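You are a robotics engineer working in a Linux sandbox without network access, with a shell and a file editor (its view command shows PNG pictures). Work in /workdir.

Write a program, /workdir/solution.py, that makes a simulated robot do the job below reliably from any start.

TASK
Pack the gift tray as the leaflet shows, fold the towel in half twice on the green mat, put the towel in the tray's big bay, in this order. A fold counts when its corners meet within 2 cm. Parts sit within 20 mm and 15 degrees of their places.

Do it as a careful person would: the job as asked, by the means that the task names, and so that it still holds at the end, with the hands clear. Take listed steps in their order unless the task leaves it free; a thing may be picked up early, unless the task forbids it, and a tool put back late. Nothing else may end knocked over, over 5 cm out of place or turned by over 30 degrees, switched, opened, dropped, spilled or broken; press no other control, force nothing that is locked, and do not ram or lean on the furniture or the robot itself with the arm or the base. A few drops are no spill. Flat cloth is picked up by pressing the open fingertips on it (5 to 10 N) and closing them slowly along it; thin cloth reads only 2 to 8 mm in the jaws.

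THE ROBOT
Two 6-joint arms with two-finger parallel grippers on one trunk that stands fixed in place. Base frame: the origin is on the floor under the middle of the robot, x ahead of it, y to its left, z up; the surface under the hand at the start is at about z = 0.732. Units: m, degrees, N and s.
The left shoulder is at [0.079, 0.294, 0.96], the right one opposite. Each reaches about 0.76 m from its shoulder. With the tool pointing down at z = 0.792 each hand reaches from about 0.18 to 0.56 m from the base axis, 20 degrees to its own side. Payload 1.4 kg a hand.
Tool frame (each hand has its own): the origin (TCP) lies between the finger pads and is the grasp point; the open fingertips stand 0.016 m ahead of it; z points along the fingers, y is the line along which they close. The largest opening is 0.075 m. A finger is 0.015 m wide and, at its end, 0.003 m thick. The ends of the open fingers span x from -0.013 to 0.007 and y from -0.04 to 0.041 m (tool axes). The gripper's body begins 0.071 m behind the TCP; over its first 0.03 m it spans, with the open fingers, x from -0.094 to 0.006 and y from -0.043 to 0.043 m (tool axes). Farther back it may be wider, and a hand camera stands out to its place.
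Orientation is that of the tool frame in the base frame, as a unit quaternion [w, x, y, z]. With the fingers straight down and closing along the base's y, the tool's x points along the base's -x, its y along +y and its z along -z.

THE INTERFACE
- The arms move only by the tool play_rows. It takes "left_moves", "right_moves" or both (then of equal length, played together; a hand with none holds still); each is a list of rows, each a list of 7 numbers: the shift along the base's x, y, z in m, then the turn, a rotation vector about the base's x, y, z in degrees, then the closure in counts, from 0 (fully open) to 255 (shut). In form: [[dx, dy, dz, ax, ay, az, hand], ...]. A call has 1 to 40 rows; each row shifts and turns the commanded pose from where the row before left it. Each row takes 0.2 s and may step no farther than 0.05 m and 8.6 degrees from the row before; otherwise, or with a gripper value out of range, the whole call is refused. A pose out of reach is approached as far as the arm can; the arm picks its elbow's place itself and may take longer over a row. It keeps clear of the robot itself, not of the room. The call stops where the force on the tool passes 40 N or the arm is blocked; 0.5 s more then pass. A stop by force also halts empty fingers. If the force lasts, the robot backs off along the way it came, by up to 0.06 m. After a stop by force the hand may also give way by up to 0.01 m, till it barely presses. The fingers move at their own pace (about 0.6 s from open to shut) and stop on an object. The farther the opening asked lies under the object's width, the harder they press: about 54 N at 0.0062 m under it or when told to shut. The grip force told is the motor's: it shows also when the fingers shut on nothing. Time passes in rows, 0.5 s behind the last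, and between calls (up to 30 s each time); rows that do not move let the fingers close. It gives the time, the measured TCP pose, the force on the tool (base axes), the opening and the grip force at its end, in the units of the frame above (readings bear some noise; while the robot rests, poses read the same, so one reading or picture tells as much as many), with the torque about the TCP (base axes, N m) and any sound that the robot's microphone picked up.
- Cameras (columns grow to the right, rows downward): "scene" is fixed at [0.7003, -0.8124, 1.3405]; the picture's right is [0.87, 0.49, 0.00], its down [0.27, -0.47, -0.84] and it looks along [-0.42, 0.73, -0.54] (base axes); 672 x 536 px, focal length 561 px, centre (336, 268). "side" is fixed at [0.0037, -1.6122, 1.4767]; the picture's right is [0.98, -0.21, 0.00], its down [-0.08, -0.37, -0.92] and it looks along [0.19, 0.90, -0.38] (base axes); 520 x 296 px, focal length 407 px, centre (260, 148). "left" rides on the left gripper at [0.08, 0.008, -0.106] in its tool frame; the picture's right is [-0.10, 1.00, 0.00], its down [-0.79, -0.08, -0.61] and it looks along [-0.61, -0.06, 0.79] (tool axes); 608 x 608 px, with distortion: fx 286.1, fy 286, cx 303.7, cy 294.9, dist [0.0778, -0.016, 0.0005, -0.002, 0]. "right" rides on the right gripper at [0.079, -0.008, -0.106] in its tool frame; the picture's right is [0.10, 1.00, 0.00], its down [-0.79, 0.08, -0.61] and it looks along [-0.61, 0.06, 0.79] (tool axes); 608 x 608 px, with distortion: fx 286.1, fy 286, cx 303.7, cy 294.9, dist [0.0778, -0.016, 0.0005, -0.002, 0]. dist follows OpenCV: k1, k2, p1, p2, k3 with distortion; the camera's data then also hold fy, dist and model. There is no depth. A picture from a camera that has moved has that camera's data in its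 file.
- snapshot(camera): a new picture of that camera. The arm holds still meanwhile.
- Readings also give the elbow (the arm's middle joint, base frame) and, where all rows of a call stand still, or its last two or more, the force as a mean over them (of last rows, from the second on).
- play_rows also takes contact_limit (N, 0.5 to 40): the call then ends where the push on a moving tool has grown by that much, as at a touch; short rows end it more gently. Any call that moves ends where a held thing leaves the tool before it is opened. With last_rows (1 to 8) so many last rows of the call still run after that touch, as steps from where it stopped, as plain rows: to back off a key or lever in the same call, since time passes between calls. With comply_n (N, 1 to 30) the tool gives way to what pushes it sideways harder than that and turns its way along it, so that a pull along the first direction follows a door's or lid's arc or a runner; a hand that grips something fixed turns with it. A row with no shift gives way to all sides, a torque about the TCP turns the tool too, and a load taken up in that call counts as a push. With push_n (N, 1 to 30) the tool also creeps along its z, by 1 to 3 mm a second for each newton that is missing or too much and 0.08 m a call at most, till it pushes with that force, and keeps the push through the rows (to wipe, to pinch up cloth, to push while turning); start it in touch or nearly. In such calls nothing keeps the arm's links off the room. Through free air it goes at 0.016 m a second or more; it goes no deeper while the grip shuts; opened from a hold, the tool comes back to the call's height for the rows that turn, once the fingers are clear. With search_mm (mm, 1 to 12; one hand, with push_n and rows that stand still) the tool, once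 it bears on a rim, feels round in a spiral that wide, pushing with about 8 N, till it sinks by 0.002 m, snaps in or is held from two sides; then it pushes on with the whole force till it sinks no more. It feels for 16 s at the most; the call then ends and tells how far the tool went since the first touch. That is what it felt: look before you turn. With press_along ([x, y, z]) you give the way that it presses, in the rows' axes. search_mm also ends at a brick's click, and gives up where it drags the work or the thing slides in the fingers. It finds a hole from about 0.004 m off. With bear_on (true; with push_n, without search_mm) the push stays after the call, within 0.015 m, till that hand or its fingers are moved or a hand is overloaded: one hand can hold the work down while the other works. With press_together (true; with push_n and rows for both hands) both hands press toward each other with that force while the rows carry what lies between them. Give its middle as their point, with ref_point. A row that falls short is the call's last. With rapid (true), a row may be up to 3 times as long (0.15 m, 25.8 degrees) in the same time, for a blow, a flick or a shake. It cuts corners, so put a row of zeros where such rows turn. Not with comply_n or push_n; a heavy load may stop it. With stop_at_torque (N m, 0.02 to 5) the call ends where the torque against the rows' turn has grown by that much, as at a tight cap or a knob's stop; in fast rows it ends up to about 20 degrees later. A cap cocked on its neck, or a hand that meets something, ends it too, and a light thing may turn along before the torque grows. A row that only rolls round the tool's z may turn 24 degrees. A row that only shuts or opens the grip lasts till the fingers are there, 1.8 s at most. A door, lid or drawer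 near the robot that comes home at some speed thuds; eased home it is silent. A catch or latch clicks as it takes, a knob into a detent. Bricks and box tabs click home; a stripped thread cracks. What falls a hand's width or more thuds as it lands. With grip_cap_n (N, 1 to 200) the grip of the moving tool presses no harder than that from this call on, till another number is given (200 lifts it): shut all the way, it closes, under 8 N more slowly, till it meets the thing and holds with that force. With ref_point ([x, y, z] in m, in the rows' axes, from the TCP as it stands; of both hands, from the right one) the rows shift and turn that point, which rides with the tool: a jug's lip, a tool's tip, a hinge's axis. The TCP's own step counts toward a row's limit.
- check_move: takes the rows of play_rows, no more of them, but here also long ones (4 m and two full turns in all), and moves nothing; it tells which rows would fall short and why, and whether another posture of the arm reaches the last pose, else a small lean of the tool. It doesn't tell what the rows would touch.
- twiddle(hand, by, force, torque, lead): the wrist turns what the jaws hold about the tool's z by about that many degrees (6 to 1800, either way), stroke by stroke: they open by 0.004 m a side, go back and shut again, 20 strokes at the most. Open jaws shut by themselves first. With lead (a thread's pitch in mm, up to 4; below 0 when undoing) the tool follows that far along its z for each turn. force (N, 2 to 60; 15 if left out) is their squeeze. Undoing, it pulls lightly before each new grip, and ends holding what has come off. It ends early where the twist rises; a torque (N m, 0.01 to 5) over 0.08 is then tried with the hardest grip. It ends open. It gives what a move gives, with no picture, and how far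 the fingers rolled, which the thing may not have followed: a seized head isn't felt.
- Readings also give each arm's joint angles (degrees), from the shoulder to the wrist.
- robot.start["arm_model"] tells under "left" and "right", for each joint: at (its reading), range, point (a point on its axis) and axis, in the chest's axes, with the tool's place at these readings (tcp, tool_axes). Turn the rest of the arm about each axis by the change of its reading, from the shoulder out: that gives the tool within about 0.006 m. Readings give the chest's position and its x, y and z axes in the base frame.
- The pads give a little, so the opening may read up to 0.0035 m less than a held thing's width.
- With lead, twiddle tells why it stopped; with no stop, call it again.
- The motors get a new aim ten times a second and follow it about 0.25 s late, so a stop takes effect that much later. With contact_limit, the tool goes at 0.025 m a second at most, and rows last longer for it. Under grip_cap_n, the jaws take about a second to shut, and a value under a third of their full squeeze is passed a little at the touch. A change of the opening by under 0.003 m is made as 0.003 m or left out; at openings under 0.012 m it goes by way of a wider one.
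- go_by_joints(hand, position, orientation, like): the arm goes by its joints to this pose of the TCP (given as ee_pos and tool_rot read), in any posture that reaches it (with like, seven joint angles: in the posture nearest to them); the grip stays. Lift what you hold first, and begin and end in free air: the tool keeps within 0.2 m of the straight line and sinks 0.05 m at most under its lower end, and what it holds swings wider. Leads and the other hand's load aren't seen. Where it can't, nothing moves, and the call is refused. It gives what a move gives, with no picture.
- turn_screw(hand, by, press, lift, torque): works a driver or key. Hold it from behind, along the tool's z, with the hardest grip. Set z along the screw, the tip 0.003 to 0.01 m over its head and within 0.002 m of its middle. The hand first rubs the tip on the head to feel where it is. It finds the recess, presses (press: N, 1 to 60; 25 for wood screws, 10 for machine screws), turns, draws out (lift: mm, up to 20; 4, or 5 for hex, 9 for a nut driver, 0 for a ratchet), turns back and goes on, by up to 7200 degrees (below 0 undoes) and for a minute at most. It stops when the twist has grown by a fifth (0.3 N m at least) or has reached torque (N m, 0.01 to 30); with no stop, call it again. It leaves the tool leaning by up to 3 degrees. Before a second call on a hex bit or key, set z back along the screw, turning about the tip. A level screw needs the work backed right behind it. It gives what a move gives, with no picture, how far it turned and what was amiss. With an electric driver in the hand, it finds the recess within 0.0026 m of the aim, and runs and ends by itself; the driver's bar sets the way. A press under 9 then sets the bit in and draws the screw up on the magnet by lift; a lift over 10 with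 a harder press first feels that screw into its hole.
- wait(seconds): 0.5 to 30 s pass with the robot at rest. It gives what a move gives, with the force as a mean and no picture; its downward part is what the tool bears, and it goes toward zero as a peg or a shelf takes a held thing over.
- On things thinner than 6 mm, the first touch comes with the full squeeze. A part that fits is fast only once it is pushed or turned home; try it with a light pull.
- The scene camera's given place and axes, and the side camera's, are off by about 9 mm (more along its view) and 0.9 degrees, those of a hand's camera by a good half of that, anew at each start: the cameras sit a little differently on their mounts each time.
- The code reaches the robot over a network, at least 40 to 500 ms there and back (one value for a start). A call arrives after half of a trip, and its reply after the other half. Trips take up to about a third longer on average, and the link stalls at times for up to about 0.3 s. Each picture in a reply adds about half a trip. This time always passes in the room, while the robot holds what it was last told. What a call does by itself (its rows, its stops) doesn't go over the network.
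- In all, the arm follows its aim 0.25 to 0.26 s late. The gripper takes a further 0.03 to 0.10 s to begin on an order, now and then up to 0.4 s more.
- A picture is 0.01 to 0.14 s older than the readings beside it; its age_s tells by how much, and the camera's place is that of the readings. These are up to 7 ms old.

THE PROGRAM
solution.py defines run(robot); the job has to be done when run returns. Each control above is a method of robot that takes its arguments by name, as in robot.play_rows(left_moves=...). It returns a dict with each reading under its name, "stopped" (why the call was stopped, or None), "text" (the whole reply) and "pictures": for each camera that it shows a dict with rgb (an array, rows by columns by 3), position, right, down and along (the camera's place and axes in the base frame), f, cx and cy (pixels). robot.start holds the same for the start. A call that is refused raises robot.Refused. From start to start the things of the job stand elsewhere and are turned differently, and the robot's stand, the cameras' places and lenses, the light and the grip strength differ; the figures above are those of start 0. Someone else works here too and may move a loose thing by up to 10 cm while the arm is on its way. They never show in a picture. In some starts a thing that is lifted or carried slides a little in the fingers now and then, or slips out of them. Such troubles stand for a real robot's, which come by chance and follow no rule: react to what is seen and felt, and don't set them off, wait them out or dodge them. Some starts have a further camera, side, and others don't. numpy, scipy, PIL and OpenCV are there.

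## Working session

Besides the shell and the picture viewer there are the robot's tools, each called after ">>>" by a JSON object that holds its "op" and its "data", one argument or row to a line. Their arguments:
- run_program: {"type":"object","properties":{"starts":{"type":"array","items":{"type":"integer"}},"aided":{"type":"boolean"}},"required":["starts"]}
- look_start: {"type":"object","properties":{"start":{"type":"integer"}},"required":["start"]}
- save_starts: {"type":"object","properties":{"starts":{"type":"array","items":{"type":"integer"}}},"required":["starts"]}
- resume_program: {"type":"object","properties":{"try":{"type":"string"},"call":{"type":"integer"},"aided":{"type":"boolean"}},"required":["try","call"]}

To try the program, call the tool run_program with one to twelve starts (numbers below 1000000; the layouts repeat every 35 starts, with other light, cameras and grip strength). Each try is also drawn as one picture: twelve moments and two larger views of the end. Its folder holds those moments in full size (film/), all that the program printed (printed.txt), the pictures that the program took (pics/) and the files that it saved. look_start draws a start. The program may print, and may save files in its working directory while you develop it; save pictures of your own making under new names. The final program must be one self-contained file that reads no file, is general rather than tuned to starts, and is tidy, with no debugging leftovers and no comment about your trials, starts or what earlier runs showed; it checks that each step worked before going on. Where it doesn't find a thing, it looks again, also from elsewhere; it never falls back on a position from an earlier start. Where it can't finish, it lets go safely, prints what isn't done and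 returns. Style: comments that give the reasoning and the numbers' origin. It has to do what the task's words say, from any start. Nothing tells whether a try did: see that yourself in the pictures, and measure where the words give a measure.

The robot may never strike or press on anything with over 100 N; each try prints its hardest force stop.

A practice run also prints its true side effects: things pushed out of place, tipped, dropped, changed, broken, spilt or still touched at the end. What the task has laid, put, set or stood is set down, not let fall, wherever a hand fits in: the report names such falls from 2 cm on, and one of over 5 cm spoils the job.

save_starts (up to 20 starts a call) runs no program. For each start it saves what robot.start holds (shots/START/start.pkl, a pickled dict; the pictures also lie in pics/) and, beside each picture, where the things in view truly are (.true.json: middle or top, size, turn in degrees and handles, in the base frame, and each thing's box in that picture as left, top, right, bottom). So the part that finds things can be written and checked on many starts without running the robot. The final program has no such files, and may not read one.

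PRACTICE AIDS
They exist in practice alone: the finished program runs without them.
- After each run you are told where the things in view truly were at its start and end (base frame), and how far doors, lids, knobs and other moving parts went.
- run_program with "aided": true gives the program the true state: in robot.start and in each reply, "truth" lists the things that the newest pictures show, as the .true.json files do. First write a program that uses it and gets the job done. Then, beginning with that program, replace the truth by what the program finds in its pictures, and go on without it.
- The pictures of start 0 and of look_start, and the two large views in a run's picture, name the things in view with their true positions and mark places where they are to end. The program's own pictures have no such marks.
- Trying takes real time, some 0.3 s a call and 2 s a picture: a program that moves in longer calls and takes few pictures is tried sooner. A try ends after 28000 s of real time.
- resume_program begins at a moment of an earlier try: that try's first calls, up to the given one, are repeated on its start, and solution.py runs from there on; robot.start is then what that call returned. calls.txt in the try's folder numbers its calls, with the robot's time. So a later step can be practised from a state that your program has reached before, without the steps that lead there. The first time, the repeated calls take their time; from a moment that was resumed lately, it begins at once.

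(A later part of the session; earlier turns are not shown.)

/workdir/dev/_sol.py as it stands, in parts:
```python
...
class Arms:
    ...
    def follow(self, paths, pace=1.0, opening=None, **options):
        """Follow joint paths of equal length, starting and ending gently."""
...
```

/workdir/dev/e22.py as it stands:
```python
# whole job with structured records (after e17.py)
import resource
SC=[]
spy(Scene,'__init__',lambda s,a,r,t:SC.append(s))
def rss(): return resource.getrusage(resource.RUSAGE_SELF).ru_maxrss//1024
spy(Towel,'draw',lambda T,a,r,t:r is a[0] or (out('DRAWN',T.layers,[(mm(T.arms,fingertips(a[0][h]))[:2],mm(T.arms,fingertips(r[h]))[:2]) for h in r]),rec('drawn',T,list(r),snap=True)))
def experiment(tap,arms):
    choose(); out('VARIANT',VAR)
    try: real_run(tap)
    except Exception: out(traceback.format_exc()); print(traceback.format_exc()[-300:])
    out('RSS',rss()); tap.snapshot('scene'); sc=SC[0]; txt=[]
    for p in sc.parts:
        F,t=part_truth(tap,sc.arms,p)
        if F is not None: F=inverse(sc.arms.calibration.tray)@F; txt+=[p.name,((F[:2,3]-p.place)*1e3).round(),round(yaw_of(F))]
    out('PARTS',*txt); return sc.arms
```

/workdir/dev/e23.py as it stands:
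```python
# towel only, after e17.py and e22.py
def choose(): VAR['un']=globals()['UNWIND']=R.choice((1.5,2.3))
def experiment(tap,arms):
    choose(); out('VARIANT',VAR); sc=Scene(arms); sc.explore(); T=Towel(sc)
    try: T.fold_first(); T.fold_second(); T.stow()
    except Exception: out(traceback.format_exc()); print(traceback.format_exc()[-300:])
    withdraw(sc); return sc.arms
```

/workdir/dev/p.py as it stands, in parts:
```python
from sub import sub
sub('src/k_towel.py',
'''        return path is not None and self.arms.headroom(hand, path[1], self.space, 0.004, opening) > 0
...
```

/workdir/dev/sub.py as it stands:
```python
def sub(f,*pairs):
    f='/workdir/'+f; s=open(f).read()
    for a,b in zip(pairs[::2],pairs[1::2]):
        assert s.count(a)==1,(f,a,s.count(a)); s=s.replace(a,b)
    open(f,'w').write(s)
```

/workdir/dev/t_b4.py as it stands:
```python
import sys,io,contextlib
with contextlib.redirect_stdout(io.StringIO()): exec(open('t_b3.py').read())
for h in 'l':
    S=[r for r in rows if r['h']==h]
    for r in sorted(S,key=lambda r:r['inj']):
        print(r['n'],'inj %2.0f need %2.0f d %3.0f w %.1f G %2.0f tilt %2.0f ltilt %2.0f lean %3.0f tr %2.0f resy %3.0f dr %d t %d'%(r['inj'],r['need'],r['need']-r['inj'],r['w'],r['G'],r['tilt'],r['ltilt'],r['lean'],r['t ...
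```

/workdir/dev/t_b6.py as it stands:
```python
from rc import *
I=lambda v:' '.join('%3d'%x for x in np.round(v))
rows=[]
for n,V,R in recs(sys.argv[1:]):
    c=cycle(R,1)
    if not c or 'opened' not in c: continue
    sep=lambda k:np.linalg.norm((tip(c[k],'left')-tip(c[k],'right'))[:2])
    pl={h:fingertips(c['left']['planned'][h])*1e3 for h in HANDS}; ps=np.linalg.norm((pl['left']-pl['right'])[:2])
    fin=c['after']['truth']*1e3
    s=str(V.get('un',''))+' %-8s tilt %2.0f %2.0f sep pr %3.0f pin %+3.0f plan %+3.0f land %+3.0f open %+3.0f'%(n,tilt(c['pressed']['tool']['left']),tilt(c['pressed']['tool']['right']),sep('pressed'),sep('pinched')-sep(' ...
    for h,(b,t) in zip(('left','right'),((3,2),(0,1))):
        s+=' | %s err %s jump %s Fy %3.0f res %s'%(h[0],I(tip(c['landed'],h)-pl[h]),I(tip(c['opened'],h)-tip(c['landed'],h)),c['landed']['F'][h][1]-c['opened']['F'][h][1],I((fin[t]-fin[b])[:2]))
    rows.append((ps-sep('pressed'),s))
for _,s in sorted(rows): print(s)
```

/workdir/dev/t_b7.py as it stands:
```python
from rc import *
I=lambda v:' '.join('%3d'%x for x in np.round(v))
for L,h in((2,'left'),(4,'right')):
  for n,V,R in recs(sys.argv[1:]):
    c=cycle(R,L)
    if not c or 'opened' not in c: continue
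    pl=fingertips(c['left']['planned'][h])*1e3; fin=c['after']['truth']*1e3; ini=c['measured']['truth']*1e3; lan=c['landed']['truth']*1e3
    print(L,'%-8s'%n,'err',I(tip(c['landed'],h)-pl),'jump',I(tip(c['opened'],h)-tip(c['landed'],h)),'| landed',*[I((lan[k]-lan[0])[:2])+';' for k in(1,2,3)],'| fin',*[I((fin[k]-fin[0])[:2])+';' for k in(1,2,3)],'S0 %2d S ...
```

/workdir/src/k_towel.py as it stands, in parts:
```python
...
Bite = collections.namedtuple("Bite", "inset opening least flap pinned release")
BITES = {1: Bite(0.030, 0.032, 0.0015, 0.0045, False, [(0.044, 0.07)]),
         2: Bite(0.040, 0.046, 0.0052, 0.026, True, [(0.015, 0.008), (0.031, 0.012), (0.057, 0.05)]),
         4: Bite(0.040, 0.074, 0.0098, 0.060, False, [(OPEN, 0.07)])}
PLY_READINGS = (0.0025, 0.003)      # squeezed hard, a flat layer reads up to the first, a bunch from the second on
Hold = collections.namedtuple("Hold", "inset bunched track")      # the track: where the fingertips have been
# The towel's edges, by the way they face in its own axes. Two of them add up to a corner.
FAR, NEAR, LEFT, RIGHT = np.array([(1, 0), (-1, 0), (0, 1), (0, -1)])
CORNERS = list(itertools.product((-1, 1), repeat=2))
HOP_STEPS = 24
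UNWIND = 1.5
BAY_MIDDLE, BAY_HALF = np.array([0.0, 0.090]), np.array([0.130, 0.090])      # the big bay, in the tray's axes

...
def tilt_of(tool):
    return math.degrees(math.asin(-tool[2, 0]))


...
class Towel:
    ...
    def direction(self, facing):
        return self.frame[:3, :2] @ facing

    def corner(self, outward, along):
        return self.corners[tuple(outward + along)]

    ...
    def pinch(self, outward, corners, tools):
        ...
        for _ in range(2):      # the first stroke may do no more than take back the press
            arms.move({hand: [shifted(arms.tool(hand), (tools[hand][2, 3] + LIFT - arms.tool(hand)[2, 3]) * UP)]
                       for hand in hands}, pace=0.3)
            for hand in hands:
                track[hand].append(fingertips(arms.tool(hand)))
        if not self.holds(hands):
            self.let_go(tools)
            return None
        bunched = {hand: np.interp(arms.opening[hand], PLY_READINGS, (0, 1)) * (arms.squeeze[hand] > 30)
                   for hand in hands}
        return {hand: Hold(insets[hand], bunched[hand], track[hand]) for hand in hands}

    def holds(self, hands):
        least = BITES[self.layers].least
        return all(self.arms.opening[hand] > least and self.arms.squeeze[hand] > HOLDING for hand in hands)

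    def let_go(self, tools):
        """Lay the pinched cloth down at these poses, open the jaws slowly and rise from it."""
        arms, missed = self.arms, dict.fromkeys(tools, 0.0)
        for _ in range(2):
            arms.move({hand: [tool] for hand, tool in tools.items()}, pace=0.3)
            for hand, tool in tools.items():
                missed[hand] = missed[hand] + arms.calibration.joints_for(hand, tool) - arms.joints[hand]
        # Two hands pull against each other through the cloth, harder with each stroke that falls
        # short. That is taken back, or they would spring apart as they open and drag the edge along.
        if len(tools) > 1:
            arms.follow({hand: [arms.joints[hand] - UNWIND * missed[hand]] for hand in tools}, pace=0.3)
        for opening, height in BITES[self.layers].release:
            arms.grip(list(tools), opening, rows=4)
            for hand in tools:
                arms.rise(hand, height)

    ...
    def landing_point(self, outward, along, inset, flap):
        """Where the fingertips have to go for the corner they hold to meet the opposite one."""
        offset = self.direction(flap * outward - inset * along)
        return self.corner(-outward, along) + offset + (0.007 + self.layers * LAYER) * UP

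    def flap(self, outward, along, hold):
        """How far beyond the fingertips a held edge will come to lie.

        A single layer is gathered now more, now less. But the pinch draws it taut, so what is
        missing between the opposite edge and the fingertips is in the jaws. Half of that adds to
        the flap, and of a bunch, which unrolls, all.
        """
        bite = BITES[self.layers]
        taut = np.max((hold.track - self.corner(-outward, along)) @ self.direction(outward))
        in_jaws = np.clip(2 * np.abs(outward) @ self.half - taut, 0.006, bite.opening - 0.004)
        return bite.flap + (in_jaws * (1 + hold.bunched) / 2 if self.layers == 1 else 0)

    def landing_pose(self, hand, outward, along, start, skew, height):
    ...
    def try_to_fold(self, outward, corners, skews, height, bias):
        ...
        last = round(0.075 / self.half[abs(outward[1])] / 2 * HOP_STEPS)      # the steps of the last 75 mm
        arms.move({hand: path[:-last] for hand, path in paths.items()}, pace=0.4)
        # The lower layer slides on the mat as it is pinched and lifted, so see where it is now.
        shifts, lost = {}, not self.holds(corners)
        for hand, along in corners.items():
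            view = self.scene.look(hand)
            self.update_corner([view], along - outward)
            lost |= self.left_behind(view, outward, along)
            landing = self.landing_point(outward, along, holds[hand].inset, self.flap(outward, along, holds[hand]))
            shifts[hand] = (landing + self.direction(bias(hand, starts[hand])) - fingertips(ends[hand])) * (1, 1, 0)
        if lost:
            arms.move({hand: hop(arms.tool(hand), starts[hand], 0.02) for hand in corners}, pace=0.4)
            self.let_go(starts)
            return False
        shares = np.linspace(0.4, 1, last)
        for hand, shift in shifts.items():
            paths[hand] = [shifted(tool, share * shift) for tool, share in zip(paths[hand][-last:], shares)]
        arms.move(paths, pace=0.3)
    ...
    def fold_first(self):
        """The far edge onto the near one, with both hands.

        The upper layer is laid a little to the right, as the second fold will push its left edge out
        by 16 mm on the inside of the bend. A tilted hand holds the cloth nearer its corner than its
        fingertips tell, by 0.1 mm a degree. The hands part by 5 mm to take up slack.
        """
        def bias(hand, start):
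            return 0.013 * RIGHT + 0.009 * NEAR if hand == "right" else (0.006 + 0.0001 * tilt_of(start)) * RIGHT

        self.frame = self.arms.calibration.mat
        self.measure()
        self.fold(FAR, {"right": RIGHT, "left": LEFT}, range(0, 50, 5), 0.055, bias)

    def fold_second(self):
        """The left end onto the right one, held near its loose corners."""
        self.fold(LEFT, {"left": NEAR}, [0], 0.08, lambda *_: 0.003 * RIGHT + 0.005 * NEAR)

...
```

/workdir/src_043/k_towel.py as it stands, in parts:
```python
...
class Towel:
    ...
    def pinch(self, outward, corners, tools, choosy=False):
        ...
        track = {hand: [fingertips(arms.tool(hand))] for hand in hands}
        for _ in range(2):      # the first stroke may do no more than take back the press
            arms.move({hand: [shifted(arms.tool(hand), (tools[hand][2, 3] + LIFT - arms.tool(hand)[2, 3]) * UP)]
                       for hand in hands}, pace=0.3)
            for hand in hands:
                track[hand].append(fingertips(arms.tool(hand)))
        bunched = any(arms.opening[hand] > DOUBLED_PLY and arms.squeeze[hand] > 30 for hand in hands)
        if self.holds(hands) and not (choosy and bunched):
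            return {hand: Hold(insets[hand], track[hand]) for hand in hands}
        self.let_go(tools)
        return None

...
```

```bash
cd /workdir/dev; PYTHONPATH=. python3 - <<'EOF'
from sub import sub
sub('src/k_towel.py',
"""PLY_READINGS = (0.0025, 0.003)      # squeezed hard, a flat layer reads up to the first, a bunch from the second on
Hold = collections.namedtuple("Hold", "inset bunched track")      # the track: where the fingertips have been
""",
"""# Of a single layer the jaws gather now more, now less, and what they hold unrolls as they open.
# These are the flaps, measured for this towel at each hand's corner, that go with those lengths.
GATHERED = (0.006, 0.012, 0.017, 0.026)
FLAPS = {"left": (0.008, 0.011, 0.025, 0.029), "right": (0.002, 0.002, 0.005, 0.013)}
Hold = collections.namedtuple("Hold", "inset track")      # the track: where the fingertips have been
""",
"BITES = {1: Bite(0.030, 0.032, 0.0015, 0.0045, False","BITES = {1: Bite(0.030, 0.032, 0.0015, 0.008, False",
"HOP_STEPS = 24\nUNWIND = 1.5\n","HOP_STEPS = 24\n",
"""        bunched = {hand: np.interp(arms.opening[hand], PLY_READINGS, (0, 1)) * (arms.squeeze[hand] > 30)
                   for hand in hands}
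        return {hand: Hold(insets[hand], bunched[hand], track[hand]) for hand in hands}
""",
"""        return {hand: Hold(insets[hand], track[hand]) for hand in hands}
""",
"""        # Two hands pull against each other through the cloth, harder with each stroke that falls
        # short. That is taken back, or they would spring apart as they open and drag the edge along.
        if len(tools) > 1:
            arms.follow({hand: [arms.joints[hand] - UNWIND * missed[hand]] for hand in tools}, pace=0.3)
""",
"""        # Two hands pull against each other through the cloth, harder with each stroke that falls
        # short: these two and the one that brought them here. That is taken back, or they would
        # spring apart as they open and drag the edge along.
        if len(tools) > 1:
            arms.follow({hand: [arms.joints[hand] - 3 / 2 * missed[hand]] for hand in tools}, pace=0.3)
""",
'''    def flap(self, outward, along, hold):
        """How far beyond the fingertips a held edge will come to lie.

        A single layer is gathered now more, now less. But the pinch draws it taut, so what is
        missing between the opposite edge and the fingertips is in the jaws. Half of that adds to
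        the flap, and of a bunch, which unrolls, all.
        """
        bite = BITES[self.layers]
        taut = np.max((hold.track - self.corner(-outward, along)) @ self.direction(outward))
        in_jaws = np.clip(2 * np.abs(outward) @ self.half - taut, 0.006, bite.opening - 0.004)
        return bite.flap + (in_jaws * (1 + hold.bunched) / 2 if self.layers == 1 else 0)
''',
'''    def flap(self, hand, outward, along, hold):
        """How far beyond the fingertips a held edge will come to lie.

        The pinch draws a single layer taut, so what is missing between the opposite edge and the
        fingertips has been gathered.
        """
        if self.layers > 1:
            return BITES[self.layers].flap
        taut = np.max((hold.track - self.corner(-outward, along)) @ self.direction(outward))
        return np.interp(2 * np.abs(outward) @ self.half - taut, GATHERED, FLAPS[hand])
''',
"""            landing = self.landing_point(outward, along, holds[hand].inset, self.flap(outward, along, holds[hand]))
""",
"""            flap = self.flap(hand, outward, along, holds[hand])
            landing = self.landing_point(outward, along, holds[hand].inset, flap)
""",
"""        The upper layer is laid a little to the right, as the second fold will push its left edge out
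        by 16 mm on the inside of the bend. A tilted hand holds the cloth nearer its corner than its
        fingertips tell, by 0.1 mm a degree. The hands part by 5 mm to take up slack.
""",
"""        The upper layer is laid a little to the right, as the second fold will push its left edge out
        by 16 mm on the inside of the bend. A tilted hand holds the cloth nearer its corner than its
        fingertips tell, by 0.1 mm a degree. The hands part by about 5 mm to take up slack.
""",
"""            return 0.013 * RIGHT + 0.009 * NEAR if hand == "right" else (0.006 + 0.0001 * tilt_of(start)) * RIGHT
""",
"""            return (0.011 if hand == "right" else 0.004 + 0.0001 * tilt_of(start)) * RIGHT
""",
"lambda *_: 0.003 * RIGHT + 0.005 * NEAR","lambda *_: 0.005 * (RIGHT + NEAR)")
EOF
sed -i 's/^def choose.*/def choose(): pass/' e23.py; grep -n "bias\b\|def fold_second" -A0 ../src/k_towel.py; sed -n '/def fold_first/,/Putting it/p' ../src/k_towel.py; cat t_dry2.py | head -60
```

```text
330:    def try_to_fold(self, outward, corners, skews, height, bias):
--
354:            shifts[hand] = (landing + self.direction(bias(hand, starts[hand])) - fingertips(ends[hand])) * (1, 1, 0)
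--
366:    def fold(self, outward, corners, skews, height, bias):
--
369:            if self.try_to_fold(outward, corners, skews, height, bias):
--
385:        def bias(hand, start):
--
390:        self.fold(FAR, {"right": RIGHT, "left": LEFT}, range(0, 50, 5), 0.055, bias)
--
392:    def fold_second(self):
    def fold_first(self):
        """The far edge onto the near one, with both hands.

        The upper layer is laid a little to the right, as the second fold will push its left edge out
        by 16 mm on the inside of the bend. A tilted hand holds the cloth nearer its corner than its
        fingertips tell, by 0.1 mm a degree. The hands part by about 5 mm to take up slack.
        """
        def bias(hand, start):
            return (0.011 if hand == "right" else 0.004 + 0.0001 * tilt_of(start)) * RIGHT

        self.frame = self.arms.calibration.mat
        self.measure()
        self.fold(FAR, {"right": RIGHT, "left": LEFT}, range(0, 50, 5), 0.055, bias)

    def fold_second(self):
        """The left end onto the right one, held near its loose corners."""
        self.fold(LEFT, {"left": NEAR}, [0], 0.08, lambda *_: 0.005 * (RIGHT + NEAR))

    # ---- Putting it in the tray
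from t_dry import *
Scene.look=lambda s,h:None; Towel.find_edge=lambda *a:None; Towel.update_corner=lambda *a:None; Towel.left_behind=lambda *a:False; Towel.check_stowed=lambda s:None
def measure(T):
    T.space=T.scene.space()
    if T.layers==1: T.frame=T.arms.calibration.mat@flat_pose(-.003+float(os.environ.get('DX',0)),-.003,0,3.5)
    T.corners={w:carry(T.frame,np.r_[w*T.half,0]) for w in CORNERS}
Towel.measure=measure; sol.DOUBLED_PLY=1
_d=Towel.draw
def d(T,*a): t=time.time(); s=T.frame; r=_d(T,*a); print('pull',((T.frame-s)[:2,3]*1e3).round(),['t%d b%d'%(np.degrees(np.arcsin(-q[2,0])),np.degrees(np.arcsin(q[2,1]))) for q in r.values()],'%.1fs'%(time.time()-t),end=' '); return r
Towel.draw=d
_l=Towel.landing_pose
def l(T,h,*a):
    e=_l(T,h,*a)
    if 1: print(h[0]+'b%d t%d J%d'%(np.degrees(np.arcsin(-e[2,1]*np.sign(e[1,1]) if T.layers>1 else e[0,2])),np.degrees(np.arcsin(-e[2,0])),T.arms.reach(h,[e])[0][2]),end=' ')
    return e
Towel.landing_pose=l
_p=Towel.pinch_pose
def p(T,h,*a):
    r=_p(T,h,*a)
    if T.layers<4: print('P'+h[0],'t%d s%d'%(np.degrees(np.arcsin(-r[0][2,0])),r[1]),end=' ')
    if T.layers==4: print('stow t%d'%np.degrees(np.arcsin(-r[0][2,0])),T.arms.reach('right',[r[0]])[0].round(),end=' ')
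    return r
Towel.pinch_pose=p
_h=Towel.hanging_pose
def hp(T,*a):
    r=_h(T,*a); print('h(t%.0f b%.0f J%d)'%(tilt_of(r),np.degrees(np.arcsin(r[2,1])),T.arms.reach('right',[r])[0][2]),end=' '); return r
Towel.hanging_pose=hp
for s in map(int,sys.argv[1:]):
    sc,_=dry(s,[]); T=Towel(sc); t=time.time(); print(s,(sc.arms.calibration.mat[:2,3]*1e3).round(),end=' ')
    try: T.fold_first(); T.fold_second(); T.stow(); withdraw(sc); print('ok',sc.arms.robot.calls,'%.0fs'%(time.time()-t))
    except Trouble as e: print(e)
```

```bash
cd /workdir/dev; timeout 500 python3 t_dry2.py 0 13 23 2>&1 | cut -c1-260; cd ..; python3 dev/build.py aid.py spy.py e12.py e17.py e22.py e23.py
```

```text
0 [345. -65.] Pr t8 s0 Pl t8 s0 pull [50.  4.] ['t7 b-4', 't14 b3'] 0.1s rb14 t8 J159 lb15 t8 J136 Pl t8 s0 pull [-36. 176.] ['t-1 b-7'] 0.0s lb-14 t0 J57 stow t0 [ 40.  33. 119.  21.  81.  37.] h(t-3 b0 J91) h(t-3 b0 J71) h(t-3 b0 J125) h(t-3 b0 J135) h(t-3 b
13 [445. -15.] Pr t32 s15 Pl t28 s0 pull [0. 0.] ['t32 b5', 't28 b-5'] 0.0s rb11 t8 J145 lb15 t8 J138 Pl t8 s0 pull [-33. 157.] ['t8 b-8'] 0.0s lb-14 t8 J62 stow t8 [ 40.  38. 110.  20.  86.  36.] h(t5 b0 J78) h(t5 b0 J54) h(t5 b0 J104) h(t5 b0 J114) h(t5 b10 
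23 [495.  85.] Pr t44 s30 Pl t32 s25 pull [0. 0.] ['t44 b4', 't32 b-5'] 0.0s rb8 t8 J122 lb11 t8 J142 Pl t8 s0 pull [-23. 108.] ['t8 b-8'] 0.0s lb-14 t8 J62 stow t8 [40. 51. 84. 32. 86. 36.] h(t5 b5 J46) h(t5 b20 J45) h(t5 b0 J89) h(t5 b0 J99) h(t5 b10 J44) ok
```

>>> {"op": "run_program", "data": {
  "starts": [70,78,69,81,73,57,63,58,62,65],
  "aided": true
}}

```text
start 70: the program ran to its end; ended at 276 s after 134 calls; force stops 0; side effects: none; picture: runs/046_start70/film.png
truly, at the start (base frame, m): blue left-foot slide middle [0.274, 0.331, 0.761], turned 97.0 degrees; blue right-foot slide middle [0.293, 0.206, 0.761], turned -92.0 degrees; soap bar middle [0.548, 0.342, 0.743], turned 80.0 degrees; nail brush middle [0.415, 0.308, 0.743], turned -90.0 degrees; bubble bath middle [0.653, 0.123, 0.766], turned -3.0 degrees; towel middle [0.345, -0.064, 0.735], its own corners [[0.22, -0.267, 0.735], [0.482, -0.251, 0.736], [0.464, 0.131, 0.735], [0.202, 0.115, 0.735]], 100% lying open; green mat top [0.345, -0.065, 0.732], turned -90.0 degrees; tray's big bay top [0.345, -0.4, 0.735], turned -90.0 degrees; leaflet middle [0.66, -0.153, 0.863], turned -82.0 degrees; gift tray middle [0.345, -0.49, 0.748], turned -90.0 degrees
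truly, at the end (base frame, m): blue left-foot slide middle [0.274, 0.331, 0.761], turned 97.0 degrees; blue right-foot slide middle [0.293, 0.206, 0.761], turned -92.0 degrees; soap bar middle [0.548, 0.342, 0.743], turned 80.0 degrees; nail brush middle [0.415, 0.308, 0.743], turned -90.0 degrees; bubble bath middle [0.653, 0.123, 0.766], turned -3.0 degrees; towel middle [0.347, -0.404, 0.748], its own corners [[0.435, -0.466, 0.738], [0.444, -0.463, 0.744], [0.44, -0.461, 0.749], [0.432, -0.469, 0.756]], 26% lying open; green mat top [0.345, -0.065, 0.732], turned -90.0 degrees; tray's big bay top [0.345, -0.4, 0.735], turned -90.0 degrees; gift tray middle [0.345, -0.49, 0.748], turned -90.0 degrees; small grey right-foot slide middle [0.405, -0.767, 0.761], turned 93.0 degrees

start 78: the program ran to its end; ended at 315 s after 135 calls; force stops 0; side effects: none; picture: runs/046_start78/film.png
truly, at the start (base frame, m): blue left-foot slide middle [0.284, 0.321, 0.761], turned 87.0 degrees; blue right-foot slide middle [0.272, 0.201, 0.761], turned -81.0 degrees; soap bar middle [0.454, 0.225, 0.743], turned -102.0 degrees; nail brush middle [0.459, 0.33, 0.743], turned 126.0 degrees; bubble bath middle [0.559, 0.279, 0.766], turned -118.0 degrees; towel middle [0.345, -0.064, 0.735], its own corners [[0.22, -0.267, 0.735], [0.482, -0.251, 0.736], [0.464, 0.131, 0.735], [0.202, 0.115, 0.735]], 100% lying open; green mat top [0.345, -0.065, 0.732], turned -90.0 degrees; tray's big bay top [0.345, -0.4, 0.735], turned -90.0 degrees; leaflet middle [0.652, -0.179, 0.863], turned -94.0 degrees
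truly, at the end (base frame, m): blue left-foot slide middle [0.284, 0.321, 0.761], turned 87.0 degrees; blue right-foot slide middle [0.272, 0.201, 0.761], turned -81.0 degrees; soap bar middle [0.454, 0.225, 0.743], turned -102.0 degrees; nail brush middle [0.459, 0.33, 0.743], turned 126.0 degrees; bubble bath middle [0.559, 0.279, 0.766], turned -118.0 degrees; towel middle [0.348, -0.404, 0.747], its own corners [[0.439, -0.468, 0.738], [0.447, -0.461, 0.745], [0.44, -0.459, 0.75], [0.429, -0.474, 0.755]], 26% lying open; green mat top [0.345, -0.065, 0.732], turned -90.0 degrees; tray's big bay top [0.345, -0.4, 0.735], turned -90.0 degrees; gift tray middle [0.345, -0.49, 0.748], turned -90.0 degrees; small grey right-foot slide middle [0.405, -0.767, 0.761], turned 93.0 degrees

start 69: the program ran to its end; ended at 299 s after 136 calls; force stops 0; side effects: none; picture: runs/046_start69/film.png
truly, at the start (base frame, m): blue left-foot slide middle [0.302, 0.414, 0.761], turned 122.0 degrees; blue right-foot slide middle [0.255, 0.241, 0.761], turned -93.0 degrees; soap bar middle [0.559, 0.107, 0.743], turned -62.0 degrees; nail brush middle [0.562, 0.425, 0.743], turned -52.0 degrees; bubble bath middle [0.486, 0.343, 0.766], turned -27.0 degrees; towel middle [0.345, -0.014, 0.735], its own corners [[0.22, -0.217, 0.735], [0.482, -0.2, 0.736], [0.464, 0.181, 0.735], [0.202, 0.165, 0.735]], 100% lying open; green mat top [0.345, -0.015, 0.732], turned -90.0 degrees; tray's big bay top [0.345, -0.35, 0.735], turned -90.0 degrees
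truly, at the end (base frame, m): blue left-foot slide middle [0.302, 0.414, 0.761], turned 122.0 degrees; blue right-foot slide middle [0.302, 0.26, 0.761], turned -95.0 degrees; soap bar middle [0.559, 0.107, 0.743], turned -62.0 degrees; nail brush middle [0.562, 0.425, 0.743], turned -52.0 degrees; bubble bath middle [0.486, 0.343, 0.766], turned -27.0 degrees; towel middle [0.348, -0.361, 0.748], its own corners [[0.443, -0.405, 0.738], [0.451, -0.406, 0.743], [0.45, -0.41, 0.748], [0.443, -0.416, 0.755]], 27% lying open; green mat top [0.345, -0.015, 0.732], turned -90.0 degrees; tray's big bay top [0.345, -0.35, 0.735], turned -90.0 degrees; gift tray middle [0.345, -0.44, 0.748], turned -90.0 degrees; small grey right-foot slide middle [0.405, -0.717, 0.761], turned 93.0 degrees; leaflet middle [0.638, -0.316, 0.863], turned -87.0 degrees

start 81: the program ran to its end; ended at 239 s after 129 calls; force stops 0; side effects: none; picture: runs/046_start81/film.png
truly, at the start (base frame, m): blue left-foot slide middle [0.257, 0.421, 0.761], turned 81.0 degrees; blue right-foot slide middle [0.264, 0.292, 0.761], turned -89.0 degrees; soap bar middle [0.614, 0.186, 0.743], turned -132.0 degrees; nail brush middle [0.473, 0.488, 0.743], turned 85.0 degrees; bubble bath middle [0.472, 0.283, 0.766], turned 113.0 degrees; towel middle [0.345, 0.036, 0.735], its own corners [[0.22, -0.167, 0.735], [0.482, -0.151, 0.736], [0.464, 0.231, 0.735], [0.202, 0.215, 0.735]], 100% lying open; green mat top [0.345, 0.035, 0.732], turned -90.0 degrees; tray's big bay top [0.345, -0.3, 0.735], turned -90.0 degrees; leaflet middle [0.634, -0.143, 0.863], turned -97.0 degrees; gift tray middle [0.345, -0.39, 0.748], turned -90.0 degrees
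truly, at the end (base frame, m): blue left-foot slide middle [0.257, 0.421, 0.761], turned 81.0 degrees; blue right-foot slide middle [0.264, 0.292, 0.761], turned -89.0 degrees; soap bar middle [0.614, 0.186, 0.743], turned -132.0 degrees; nail brush middle [0.473, 0.488, 0.743], turned 85.0 degrees; bubble bath middle [0.472, 0.283, 0.766], turned 113.0 degrees; towel middle [0.349, -0.308, 0.748], its own corners [[0.439, -0.365, 0.738], [0.45, -0.358, 0.741], [0.447, -0.36, 0.751], [0.441, -0.364, 0.756]], 26% lying open; green mat top [0.345, 0.035, 0.732], turned -90.0 degrees; tray's big bay top [0.345, -0.3, 0.735], turned -90.0 degrees; gift tray middle [0.345, -0.39, 0.748], turned -90.0 degrees; small grey right-foot slide middle [0.405, -0.667, 0.761], turned 93.0 degrees

start 73: the program ran to its end; ended at 260 s after 128 calls; force stops 0; side effects: none; picture: runs/046_start73/film.png
truly, at the start (base frame, m): blue left-foot slide middle [0.287, 0.516, 0.761], turned 84.0 degrees; blue right-foot slide middle [0.262, 0.394, 0.761], turned -97.0 degrees; soap bar middle [0.451, 0.461, 0.743], turned -72.0 degrees; nail brush middle [0.482, 0.544, 0.743], turned 82.0 degrees; bubble bath middle [0.586, 0.332, 0.766], turned 44.0 degrees; towel middle [0.345, 0.136, 0.735], its own corners [[0.22, -0.067, 0.735], [0.482, -0.051, 0.736], [0.464, 0.331, 0.735], [0.202, 0.315, 0.735]], 100% lying open; green mat top [0.345, 0.135, 0.732], turned -90.0 degrees; tray's big bay top [0.345, -0.2, 0.735], turned -90.0 degrees; gift tray middle [0.345, -0.29, 0.748], turned -90.0 degrees; leaflet middle [0.669, 0.038, 0.863], turned -99.0 degrees
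truly, at the end (base frame, m): blue left-foot slide middle [0.287, 0.516, 0.761], turned 84.0 degrees; blue right-foot slide middle [0.262, 0.394, 0.761], turned -97.0 degrees; soap bar middle [0.451, 0.461, 0.743], turned -72.0 degrees; nail brush middle [0.482, 0.544, 0.743], turned 82.0 degrees; bubble bath middle [0.586, 0.332, 0.766], turned 44.0 degrees; towel middle [0.349, -0.207, 0.748], its own corners [[0.444, -0.258, 0.738], [0.452, -0.255, 0.743], [0.449, -0.257, 0.75], [0.445, -0.255, 0.757]], 25% lying open; green mat top [0.345, 0.135, 0.732], turned -90.0 degrees; tray's big bay top [0.345, -0.2, 0.735], turned -90.0 degrees; gift tray middle [0.345, -0.29, 0.748], turned -90.0 degrees; small grey right-foot slide middle [0.405, -0.567, 0.761], turned 93.0 degrees; yellow tie head middle [0.289, -0.701, 0.737], turned -101.0 degrees; small yellow left-foot slide middle [0.402, -0.756, 0.762], turned 90.0 degrees

start 57: the program ran to its end; ended at 288 s after 130 calls; force stops 0; side effects: none; picture: runs/046_start57/film.png
truly, at the start (base frame, m): blue left-foot slide middle [0.336, 0.37, 0.761], turned 99.0 degrees; blue right-foot slide middle [0.373, 0.246, 0.761], turned -98.0 degrees; soap bar middle [0.639, 0.397, 0.743], turned 29.0 degrees; nail brush middle [0.647, 0.304, 0.743], turned -124.0 degrees; bubble bath middle [0.544, 0.412, 0.766], turned 178.0 degrees; towel middle [0.395, -0.014, 0.735], its own corners [[0.27, -0.217, 0.735], [0.532, -0.201, 0.736], [0.514, 0.181, 0.735], [0.252, 0.165, 0.735]], 100% lying open; green mat top [0.395, -0.015, 0.732], turned -90.0 degrees; tray's big bay top [0.395, -0.35, 0.735], turned -90.0 degrees
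truly, at the end (base frame, m): blue left-foot slide middle [0.336, 0.37, 0.761], turned 99.0 degrees; blue right-foot slide middle [0.373, 0.246, 0.761], turned -98.0 degrees; soap bar middle [0.639, 0.397, 0.743], turned 29.0 degrees; nail brush middle [0.647, 0.304, 0.743], turned -124.0 degrees; bubble bath middle [0.544, 0.412, 0.766], turned 178.0 degrees; towel middle [0.394, -0.352, 0.748], its own corners [[0.484, -0.404, 0.738], [0.491, -0.406, 0.743], [0.495, -0.407, 0.748], [0.488, -0.411, 0.755]], 27% lying open; green mat top [0.395, -0.015, 0.732], turned -90.0 degrees; tray's big bay top [0.395, -0.35, 0.735], turned -90.0 degrees; gift tray middle [0.395, -0.44, 0.748], turned -90.0 degrees; small grey right-foot slide middle [0.455, -0.717, 0.761], turned 93.0 degrees; leaflet middle [0.673, -0.308, 0.863], turned -94.0 degrees

start 63: the program ran to its end; ended at 315 s after 133 calls; force stops 0; side effects: none; picture: runs/046_start63/film.png
truly, at the start (base frame, m): blue left-foot slide middle [0.382, 0.403, 0.761], turned 96.0 degrees; blue right-foot slide middle [0.362, 0.3, 0.761], turned -88.0 degrees; soap bar middle [0.533, 0.378, 0.743], turned -108.0 degrees; nail brush middle [0.51, 0.492, 0.743], turned -176.0 degrees; bubble bath middle [0.611, 0.307, 0.766], turned -35.0 degrees; towel middle [0.445, 0.036, 0.735], its own corners [[0.32, -0.167, 0.735], [0.582, -0.151, 0.736], [0.564, 0.231, 0.735], [0.302, 0.215, 0.735]], 100% lying open; green mat top [0.445, 0.035, 0.732], turned -90.0 degrees; tray's big bay top [0.445, -0.3, 0.735], turned -90.0 degrees
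truly, at the end (base frame, m): blue left-foot slide middle [0.382, 0.403, 0.761], turned 96.0 degrees; blue right-foot slide middle [0.362, 0.3, 0.761], turned -88.0 degrees; soap bar middle [0.533, 0.378, 0.743], turned -108.0 degrees; nail brush middle [0.51, 0.492, 0.743], turned -176.0 degrees; bubble bath middle [0.611, 0.307, 0.766], turned -35.0 degrees; towel middle [0.444, -0.306, 0.748], its own corners [[0.536, -0.356, 0.738], [0.546, -0.352, 0.743], [0.547, -0.354, 0.748], [0.539, -0.356, 0.758]], 26% lying open; green mat top [0.445, 0.035, 0.732], turned -90.0 degrees; tray's big bay top [0.445, -0.3, 0.735], turned -90.0 degrees; gift tray middle [0.445, -0.39, 0.748], turned -90.0 degrees; small grey right-foot slide middle [0.505, -0.667, 0.761], turned 93.0 degrees

start 58: the program ran to its end; ended at 295 s after 137 calls; force stops 0; side effects: none; picture: runs/046_start58/film.png
truly, at the start (base frame, m): blue left-foot slide middle [0.453, 0.448, 0.761], turned 90.0 degrees; blue right-foot slide middle [0.435, 0.35, 0.761], turned -92.0 degrees; soap bar middle [0.765, 0.276, 0.743], turned 59.0 degrees; nail brush middle [0.647, 0.365, 0.743], turned -54.0 degrees; bubble bath middle [0.51, 0.53, 0.766], turned -95.0 degrees; towel middle [0.495, 0.086, 0.735], its own corners [[0.37, -0.117, 0.735], [0.632, -0.1, 0.736], [0.614, 0.281, 0.735], [0.352, 0.265, 0.735]], 100% lying open; green mat top [0.495, 0.085, 0.732], turned -90.0 degrees; tray's big bay top [0.495, -0.25, 0.735], turned -90.0 degrees; gift tray middle [0.495, -0.34, 0.748], turned -90.0 degrees
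truly, at the end (base frame, m): blue left-foot slide middle [0.453, 0.448, 0.761], turned 90.0 degrees; blue right-foot slide middle [0.435, 0.35, 0.761], turned -92.0 degrees; soap bar middle [0.765, 0.276, 0.743], turned 59.0 degrees; nail brush middle [0.647, 0.365, 0.743], turned -54.0 degrees; bubble bath middle [0.51, 0.53, 0.766], turned -95.0 degrees; towel middle [0.494, -0.257, 0.748], its own corners [[0.587, -0.312, 0.738], [0.597, -0.307, 0.742], [0.593, -0.305, 0.749], [0.587, -0.309, 0.756]], 26% lying open; green mat top [0.495, 0.085, 0.732], turned -90.0 degrees; tray's big bay top [0.495, -0.25, 0.735], turned -90.0 degrees; gift tray middle [0.495, -0.34, 0.748], turned -90.0 degrees; small grey right-foot slide middle [0.555, -0.617, 0.761], turned 93.0 degrees; yellow tie head middle [0.44, -0.751, 0.737], turned -101.0 degrees

start 62: the program ran to its end; ended at 265 s after 136 calls; force stops 0; side effects: none; picture: runs/046_start62/film.png
truly, at the start (base frame, m): blue left-foot slide middle [0.345, 0.56, 0.761], turned -71.0 degrees; blue right-foot slide middle [0.265, 0.417, 0.761], turned -99.0 degrees; soap bar middle [0.44, 0.405, 0.743], turned 13.0 degrees; nail brush middle [0.619, 0.453, 0.743], turned -132.0 degrees; bubble bath middle [0.61, 0.318, 0.766], turned 57.0 degrees; towel middle [0.395, 0.136, 0.735], its own corners [[0.27, -0.067, 0.735], [0.532, -0.051, 0.736], [0.514, 0.331, 0.735], [0.252, 0.315, 0.735]], 100% lying open; green mat top [0.395, 0.135, 0.732], turned -90.0 degrees; tray's big bay top [0.395, -0.2, 0.735], turned -90.0 degrees; gift tray middle [0.395, -0.29, 0.748], turned -90.0 degrees
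truly, at the end (base frame, m): blue left-foot slide middle [0.345, 0.56, 0.761], turned -71.0 degrees; blue right-foot slide middle [0.265, 0.417, 0.761], turned -99.0 degrees; soap bar middle [0.44, 0.405, 0.743], turned 13.0 degrees; nail brush middle [0.619, 0.453, 0.743], turned -132.0 degrees; bubble bath middle [0.61, 0.318, 0.766], turned 57.0 degrees; towel middle [0.397, -0.206, 0.748], its own corners [[0.487, -0.26, 0.738], [0.496, -0.257, 0.742], [0.496, -0.257, 0.748], [0.492, -0.261, 0.755]], 26% lying open; green mat top [0.395, 0.135, 0.732], turned -90.0 degrees; tray's big bay top [0.395, -0.2, 0.735], turned -90.0 degrees; gift tray middle [0.395, -0.29, 0.748], turned -90.0 degrees; small grey right-foot slide middle [0.455, -0.567, 0.761], turned 93.0 degrees; yellow tie head middle [0.339, -0.701, 0.737], turned -101.0 degrees; small yellow left-foot slide middle [0.452, -0.756, 0.762], turned 90.0 degrees

start 65: the program ran to its end; ended at 279 s after 131 calls; force stops 0; side effects: none; picture: runs/046_start65/film.png
truly, at the start (base frame, m): blue left-foot slide middle [0.391, 0.401, 0.761], turned 89.0 degrees; blue right-foot slide middle [0.391, 0.29, 0.761], turned -91.0 degrees; soap bar middle [0.643, 0.284, 0.743], turned -130.0 degrees; nail brush middle [0.548, 0.465, 0.743], turned 4.0 degrees; bubble bath middle [0.531, 0.332, 0.766], turned -24.0 degrees; towel middle [0.445, 0.036, 0.735], its own corners [[0.32, -0.167, 0.735], [0.582, -0.151, 0.736], [0.564, 0.231, 0.735], [0.302, 0.215, 0.735]], 100% lying open; green mat top [0.445, 0.035, 0.732], turned -90.0 degrees; tray's big bay top [0.445, -0.3, 0.735], turned -90.0 degrees
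truly, at the end (base frame, m): blue left-foot slide middle [0.391, 0.401, 0.761], turned 89.0 degrees; blue right-foot slide middle [0.391, 0.29, 0.761], turned -91.0 degrees; soap bar middle [0.643, 0.284, 0.743], turned -130.0 degrees; nail brush middle [0.548, 0.465, 0.743], turned 4.0 degrees; bubble bath middle [0.531, 0.332, 0.766], turned -24.0 degrees; towel middle [0.444, -0.302, 0.748], its own corners [[0.533, -0.357, 0.738], [0.541, -0.354, 0.742], [0.547, -0.354, 0.747], [0.539, -0.361, 0.756]], 27% lying open; green mat top [0.445, 0.035, 0.732], turned -90.0 degrees; tray's big bay top [0.445, -0.3, 0.735], turned -90.0 degrees; gift tray middle [0.445, -0.39, 0.748], turned -90.0 degrees; small grey right-foot slide middle [0.505, -0.667, 0.761], turned 93.0 degrees
```

```bash
cd /workdir/dev; python3 t_b6.py 046 | sort|cut -c1-200; python3 t_b4.py 046; python3 t_b7.py 046 | cut -c1-10,45-200; grep -hE '^(!|Trace)' ../runs/046_*/out.txt | cut -c1-150
```

```text
 046_57   tilt  8 20 sep pr 317 pin  -2 plan  +0 land  -1 open  +1 | l err   3  -1  -1 jump   2   0   1 Fy   1 res   1  -9 | r err   0   0  -1 jump   0  -1   0 Fy   0 res  -3  -2
 046_58   tilt 32 45 sep pr 309 pin  -1 plan  +2 land  -3 open +12 | l err   3  -1  -1 jump  -2   6  -2 Fy  -1 res   1 -14 | r err   2   4  -2 jump  -2  -8  -2 Fy   0 res   3 -11
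 046_62   tilt  8 32 sep pr 317 pin  +0 plan  +6 land  -1 open  +7 | l err   4  -3   2 jump  -2   3  -1 Fy  -1 res   4 -10 | r err   3   3   0 jump   1  -5   0 Fy   3 res  -2  -7
 046_63   tilt 28 36 sep pr 316 pin  -3 plan  +2 land  -6 open  +8 | l err   4  -1   1 jump  -1   5  -1 Fy  -0 res   2  -8 | r err   5   6   0 jump  -2  -8  -2 Fy   1 res  -1  -4
 046_65   tilt 20 32 sep pr 316 pin  -2 plan  +2 land  -4 open +10 | l err   2  -2  -1 jump  -2   5  -1 Fy  -4 res   1 -10 | r err   3   4   0 jump  -5  -9  -3 Fy   2 res   1  -1
 046_69   tilt  8 -12 sep pr 322 pin  +3 plan  +4 land  +1 open  +3 | l err  -1  -2  -1 jump  -5   0   0 Fy   3 res   5  -8 | r err   0   1   0 jump   0  -1   0 Fy  -2 res  -3  -2
 046_70   tilt  8  8 sep pr 317 pin  +3 plan  +3 land  +1 open  +5 | l err   3   0   0 jump   1   1   0 Fy  -1 res  -1 -12 | r err   3   2  -1 jump  -1  -4  -1 Fy  -0 res  -2  -1
 046_73   tilt  8  8 sep pr 314 pin  -1 plan  +5 land  -0 open +12 | l err   0   1   0 jump   2   3   0 Fy  -2 res  -8 -12 | r err   3   6   0 jump  -2  -9  -2 Fy   0 res  -1  -3
 046_78   tilt  8  8 sep pr 316 pin  +3 plan  +5 land  +4 open  +7 | l err   2   1  -1 jump  -2   0  -1 Fy   0 res   8 -12 | r err   5   2   1 jump   1  -2   0 Fy  -1 res   0  -3
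 046_81   tilt  8  8 sep pr 317 pin  +3 plan  +5 land  +1 open  +5 | l err   0  -2   0 jump  -4   2  -1 Fy   0 res   2 -10 | r err   4   3  -1 jump  -1  -2  -2 Fy  -0 res   1  -5
046_57 inj  9 need 10 d   1 w 2.4 G 54 tilt  8 ltilt  8 lean -16 tr  3 resy  -9 dr 0 t 1 {}
046_62 inj  9 need  7 d  -2 w 2.2 G 51 tilt  8 ltilt  9 lean -17 tr  4 resy -10 dr 0 t 1 {}
046_78 inj 12 need  5 d  -6 w 2.4 G 60 tilt  8 ltilt  8 lean  -6 tr  2 resy -12 dr 1 t 1 {}
046_81 inj 12 need 12 d  -0 w 2.2 G 50 tilt  8 ltilt  8 lean  10 tr -0 resy -10 dr 1 t 1 {}
046_58 inj 12 need 16 d   4 w 2.1 G 56 tilt 32 ltilt  8 lean -12 tr  3 resy -14 dr 0 t 1 {}
046_69 inj 12 need 11 d  -2 w 2.5 G 56 tilt  8 ltilt  8 lean  10 tr -1 resy  -8 dr 1 t 1 {}
046_65 inj 14 need 19 d   6 w 2.3 G 51 tilt 20 ltilt  8 lean -15 tr  2 resy -10 dr 0 t 1 {}
046_63 inj 14 need 19 d   5 w 2.3 G 57 tilt 28 ltilt  8 lean -15 tr  4 resy  -8 dr 0 t 1 {}
046_73 inj 26 need 38 d  12 w 3.1 G 50 tilt  8 ltilt  8 lean -11 tr  0 resy -12 dr 1 t 1 {}
046_70 inj 27 need 31 d   4 w 3.0 G 54 tilt  8 ltilt  8 lean -16 tr  3 resy -12 dr 1 t 1 {}
2 046_57  | landed  -3  -1;  -2  13;   8  48; | fin  -3  -1;  -6  -6;  -5  -2; S0 384 S  8 tilt  8  8
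2 046_58  | landed   2  -7;   2  -2;  22  43; | fin   2  -8;   1  -8;  -1  -5; S0 389 S  8 tilt  9 12
2 046_62  | landed  -1  -4;   0   4;  16  48; | fin  -1  -4;  -1  -5;  -4  -2; S0 388 S  5 tilt  8  8
2 046_63  | landed  -1  -2;   1  13;   7  46; | fin  -1  -2;   0  -5;  -2  -1; S0 382 S  5 tilt  8  8
2 046_65  | landed   0   0;   1  14;   7  47; | fin   0  -1;   0  -6;  -3  -1; S0 383 S  6 tilt  8  8
2 046_69  | landed  -4  -2;  -4  13;   4  49; | fin  -4  -2;  -7  -4;  -8   1; S0 382 S  8 tilt -4  4
2 046_70  | landed  -2  -1;   0  23;  13  53; | fin  -2  -1;  -1   1;  -1   8; S0 380 S  9 tilt  8  8
2 046_73  | landed  -1  -2;  -2   5;  24  37; | fin  -1  -2;  -1  -4;   7  -3; S0 382 S  8 tilt  7  8
2 046_78  | landed   2  -4;   7  20;   9  49; | fin   2  -3;   6  -2;  -1   7; S0 386 S 11 tilt  8  8
2 046_81  | landed   0  -4;  -2  12;  12  46; | fin   0  -4;  -3  -3;  -3   2; S0 387 S  6 tilt -4  0
4 046_57  | landed   4   4;   3  -3; -14   0; | fin   7  -2;  11  -3;   4  -7; S0  8 S 11 tilt  8  5
4 046_58  | landed   0   1;  -6  -5; -25  -1; | fin  10   5;   6   7;   0   3; S0  8 S 11 tilt  8  5
4 046_62  | landed   3   5;  -1   1; -23   3; | fin   9   3;   9   3;   5  -1; S0  5 S  9 tilt  8  5
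4 046_63  | landed   2   4;   1  -1; -19   7; | fin  10   4;  11   2;   3   0; S0  5 S 11 tilt  8  5
4 046_65  | landed   1  10;  -1   0; -24  -5; | fin   8   3;  14   3;   6  -4; S0  6 S 14 tilt  8  5
4 046_69  | landed   6   2;   8  -2;   3  -4; | fin   8  -1;   7  -5;   0 -11; S0  8 S 12 tilt  0 -3
4 046_70  | landed  -5 -12;  -5  -8; -22 -17; | fin   9   3;   5   5;  -3  -3; S0  9 S 13 tilt  8  5
4 046_73  | landed   5   6;   6   9; -18  11; | fin   8   3;   5   1;   1   3; S0  8 S  8 tilt  8  5
4 046_78  | landed  -7  -6; -12  -6; -33 -19; | fin   8   7;   1   9; -10  -6; S0 11 S 22 tilt  4  1
4 046_81  | landed  -2   1;   0  -7;  -6 -13; | fin  11   7;   8   5;   2   1; S0  6 S 13 tilt -0 -3
```

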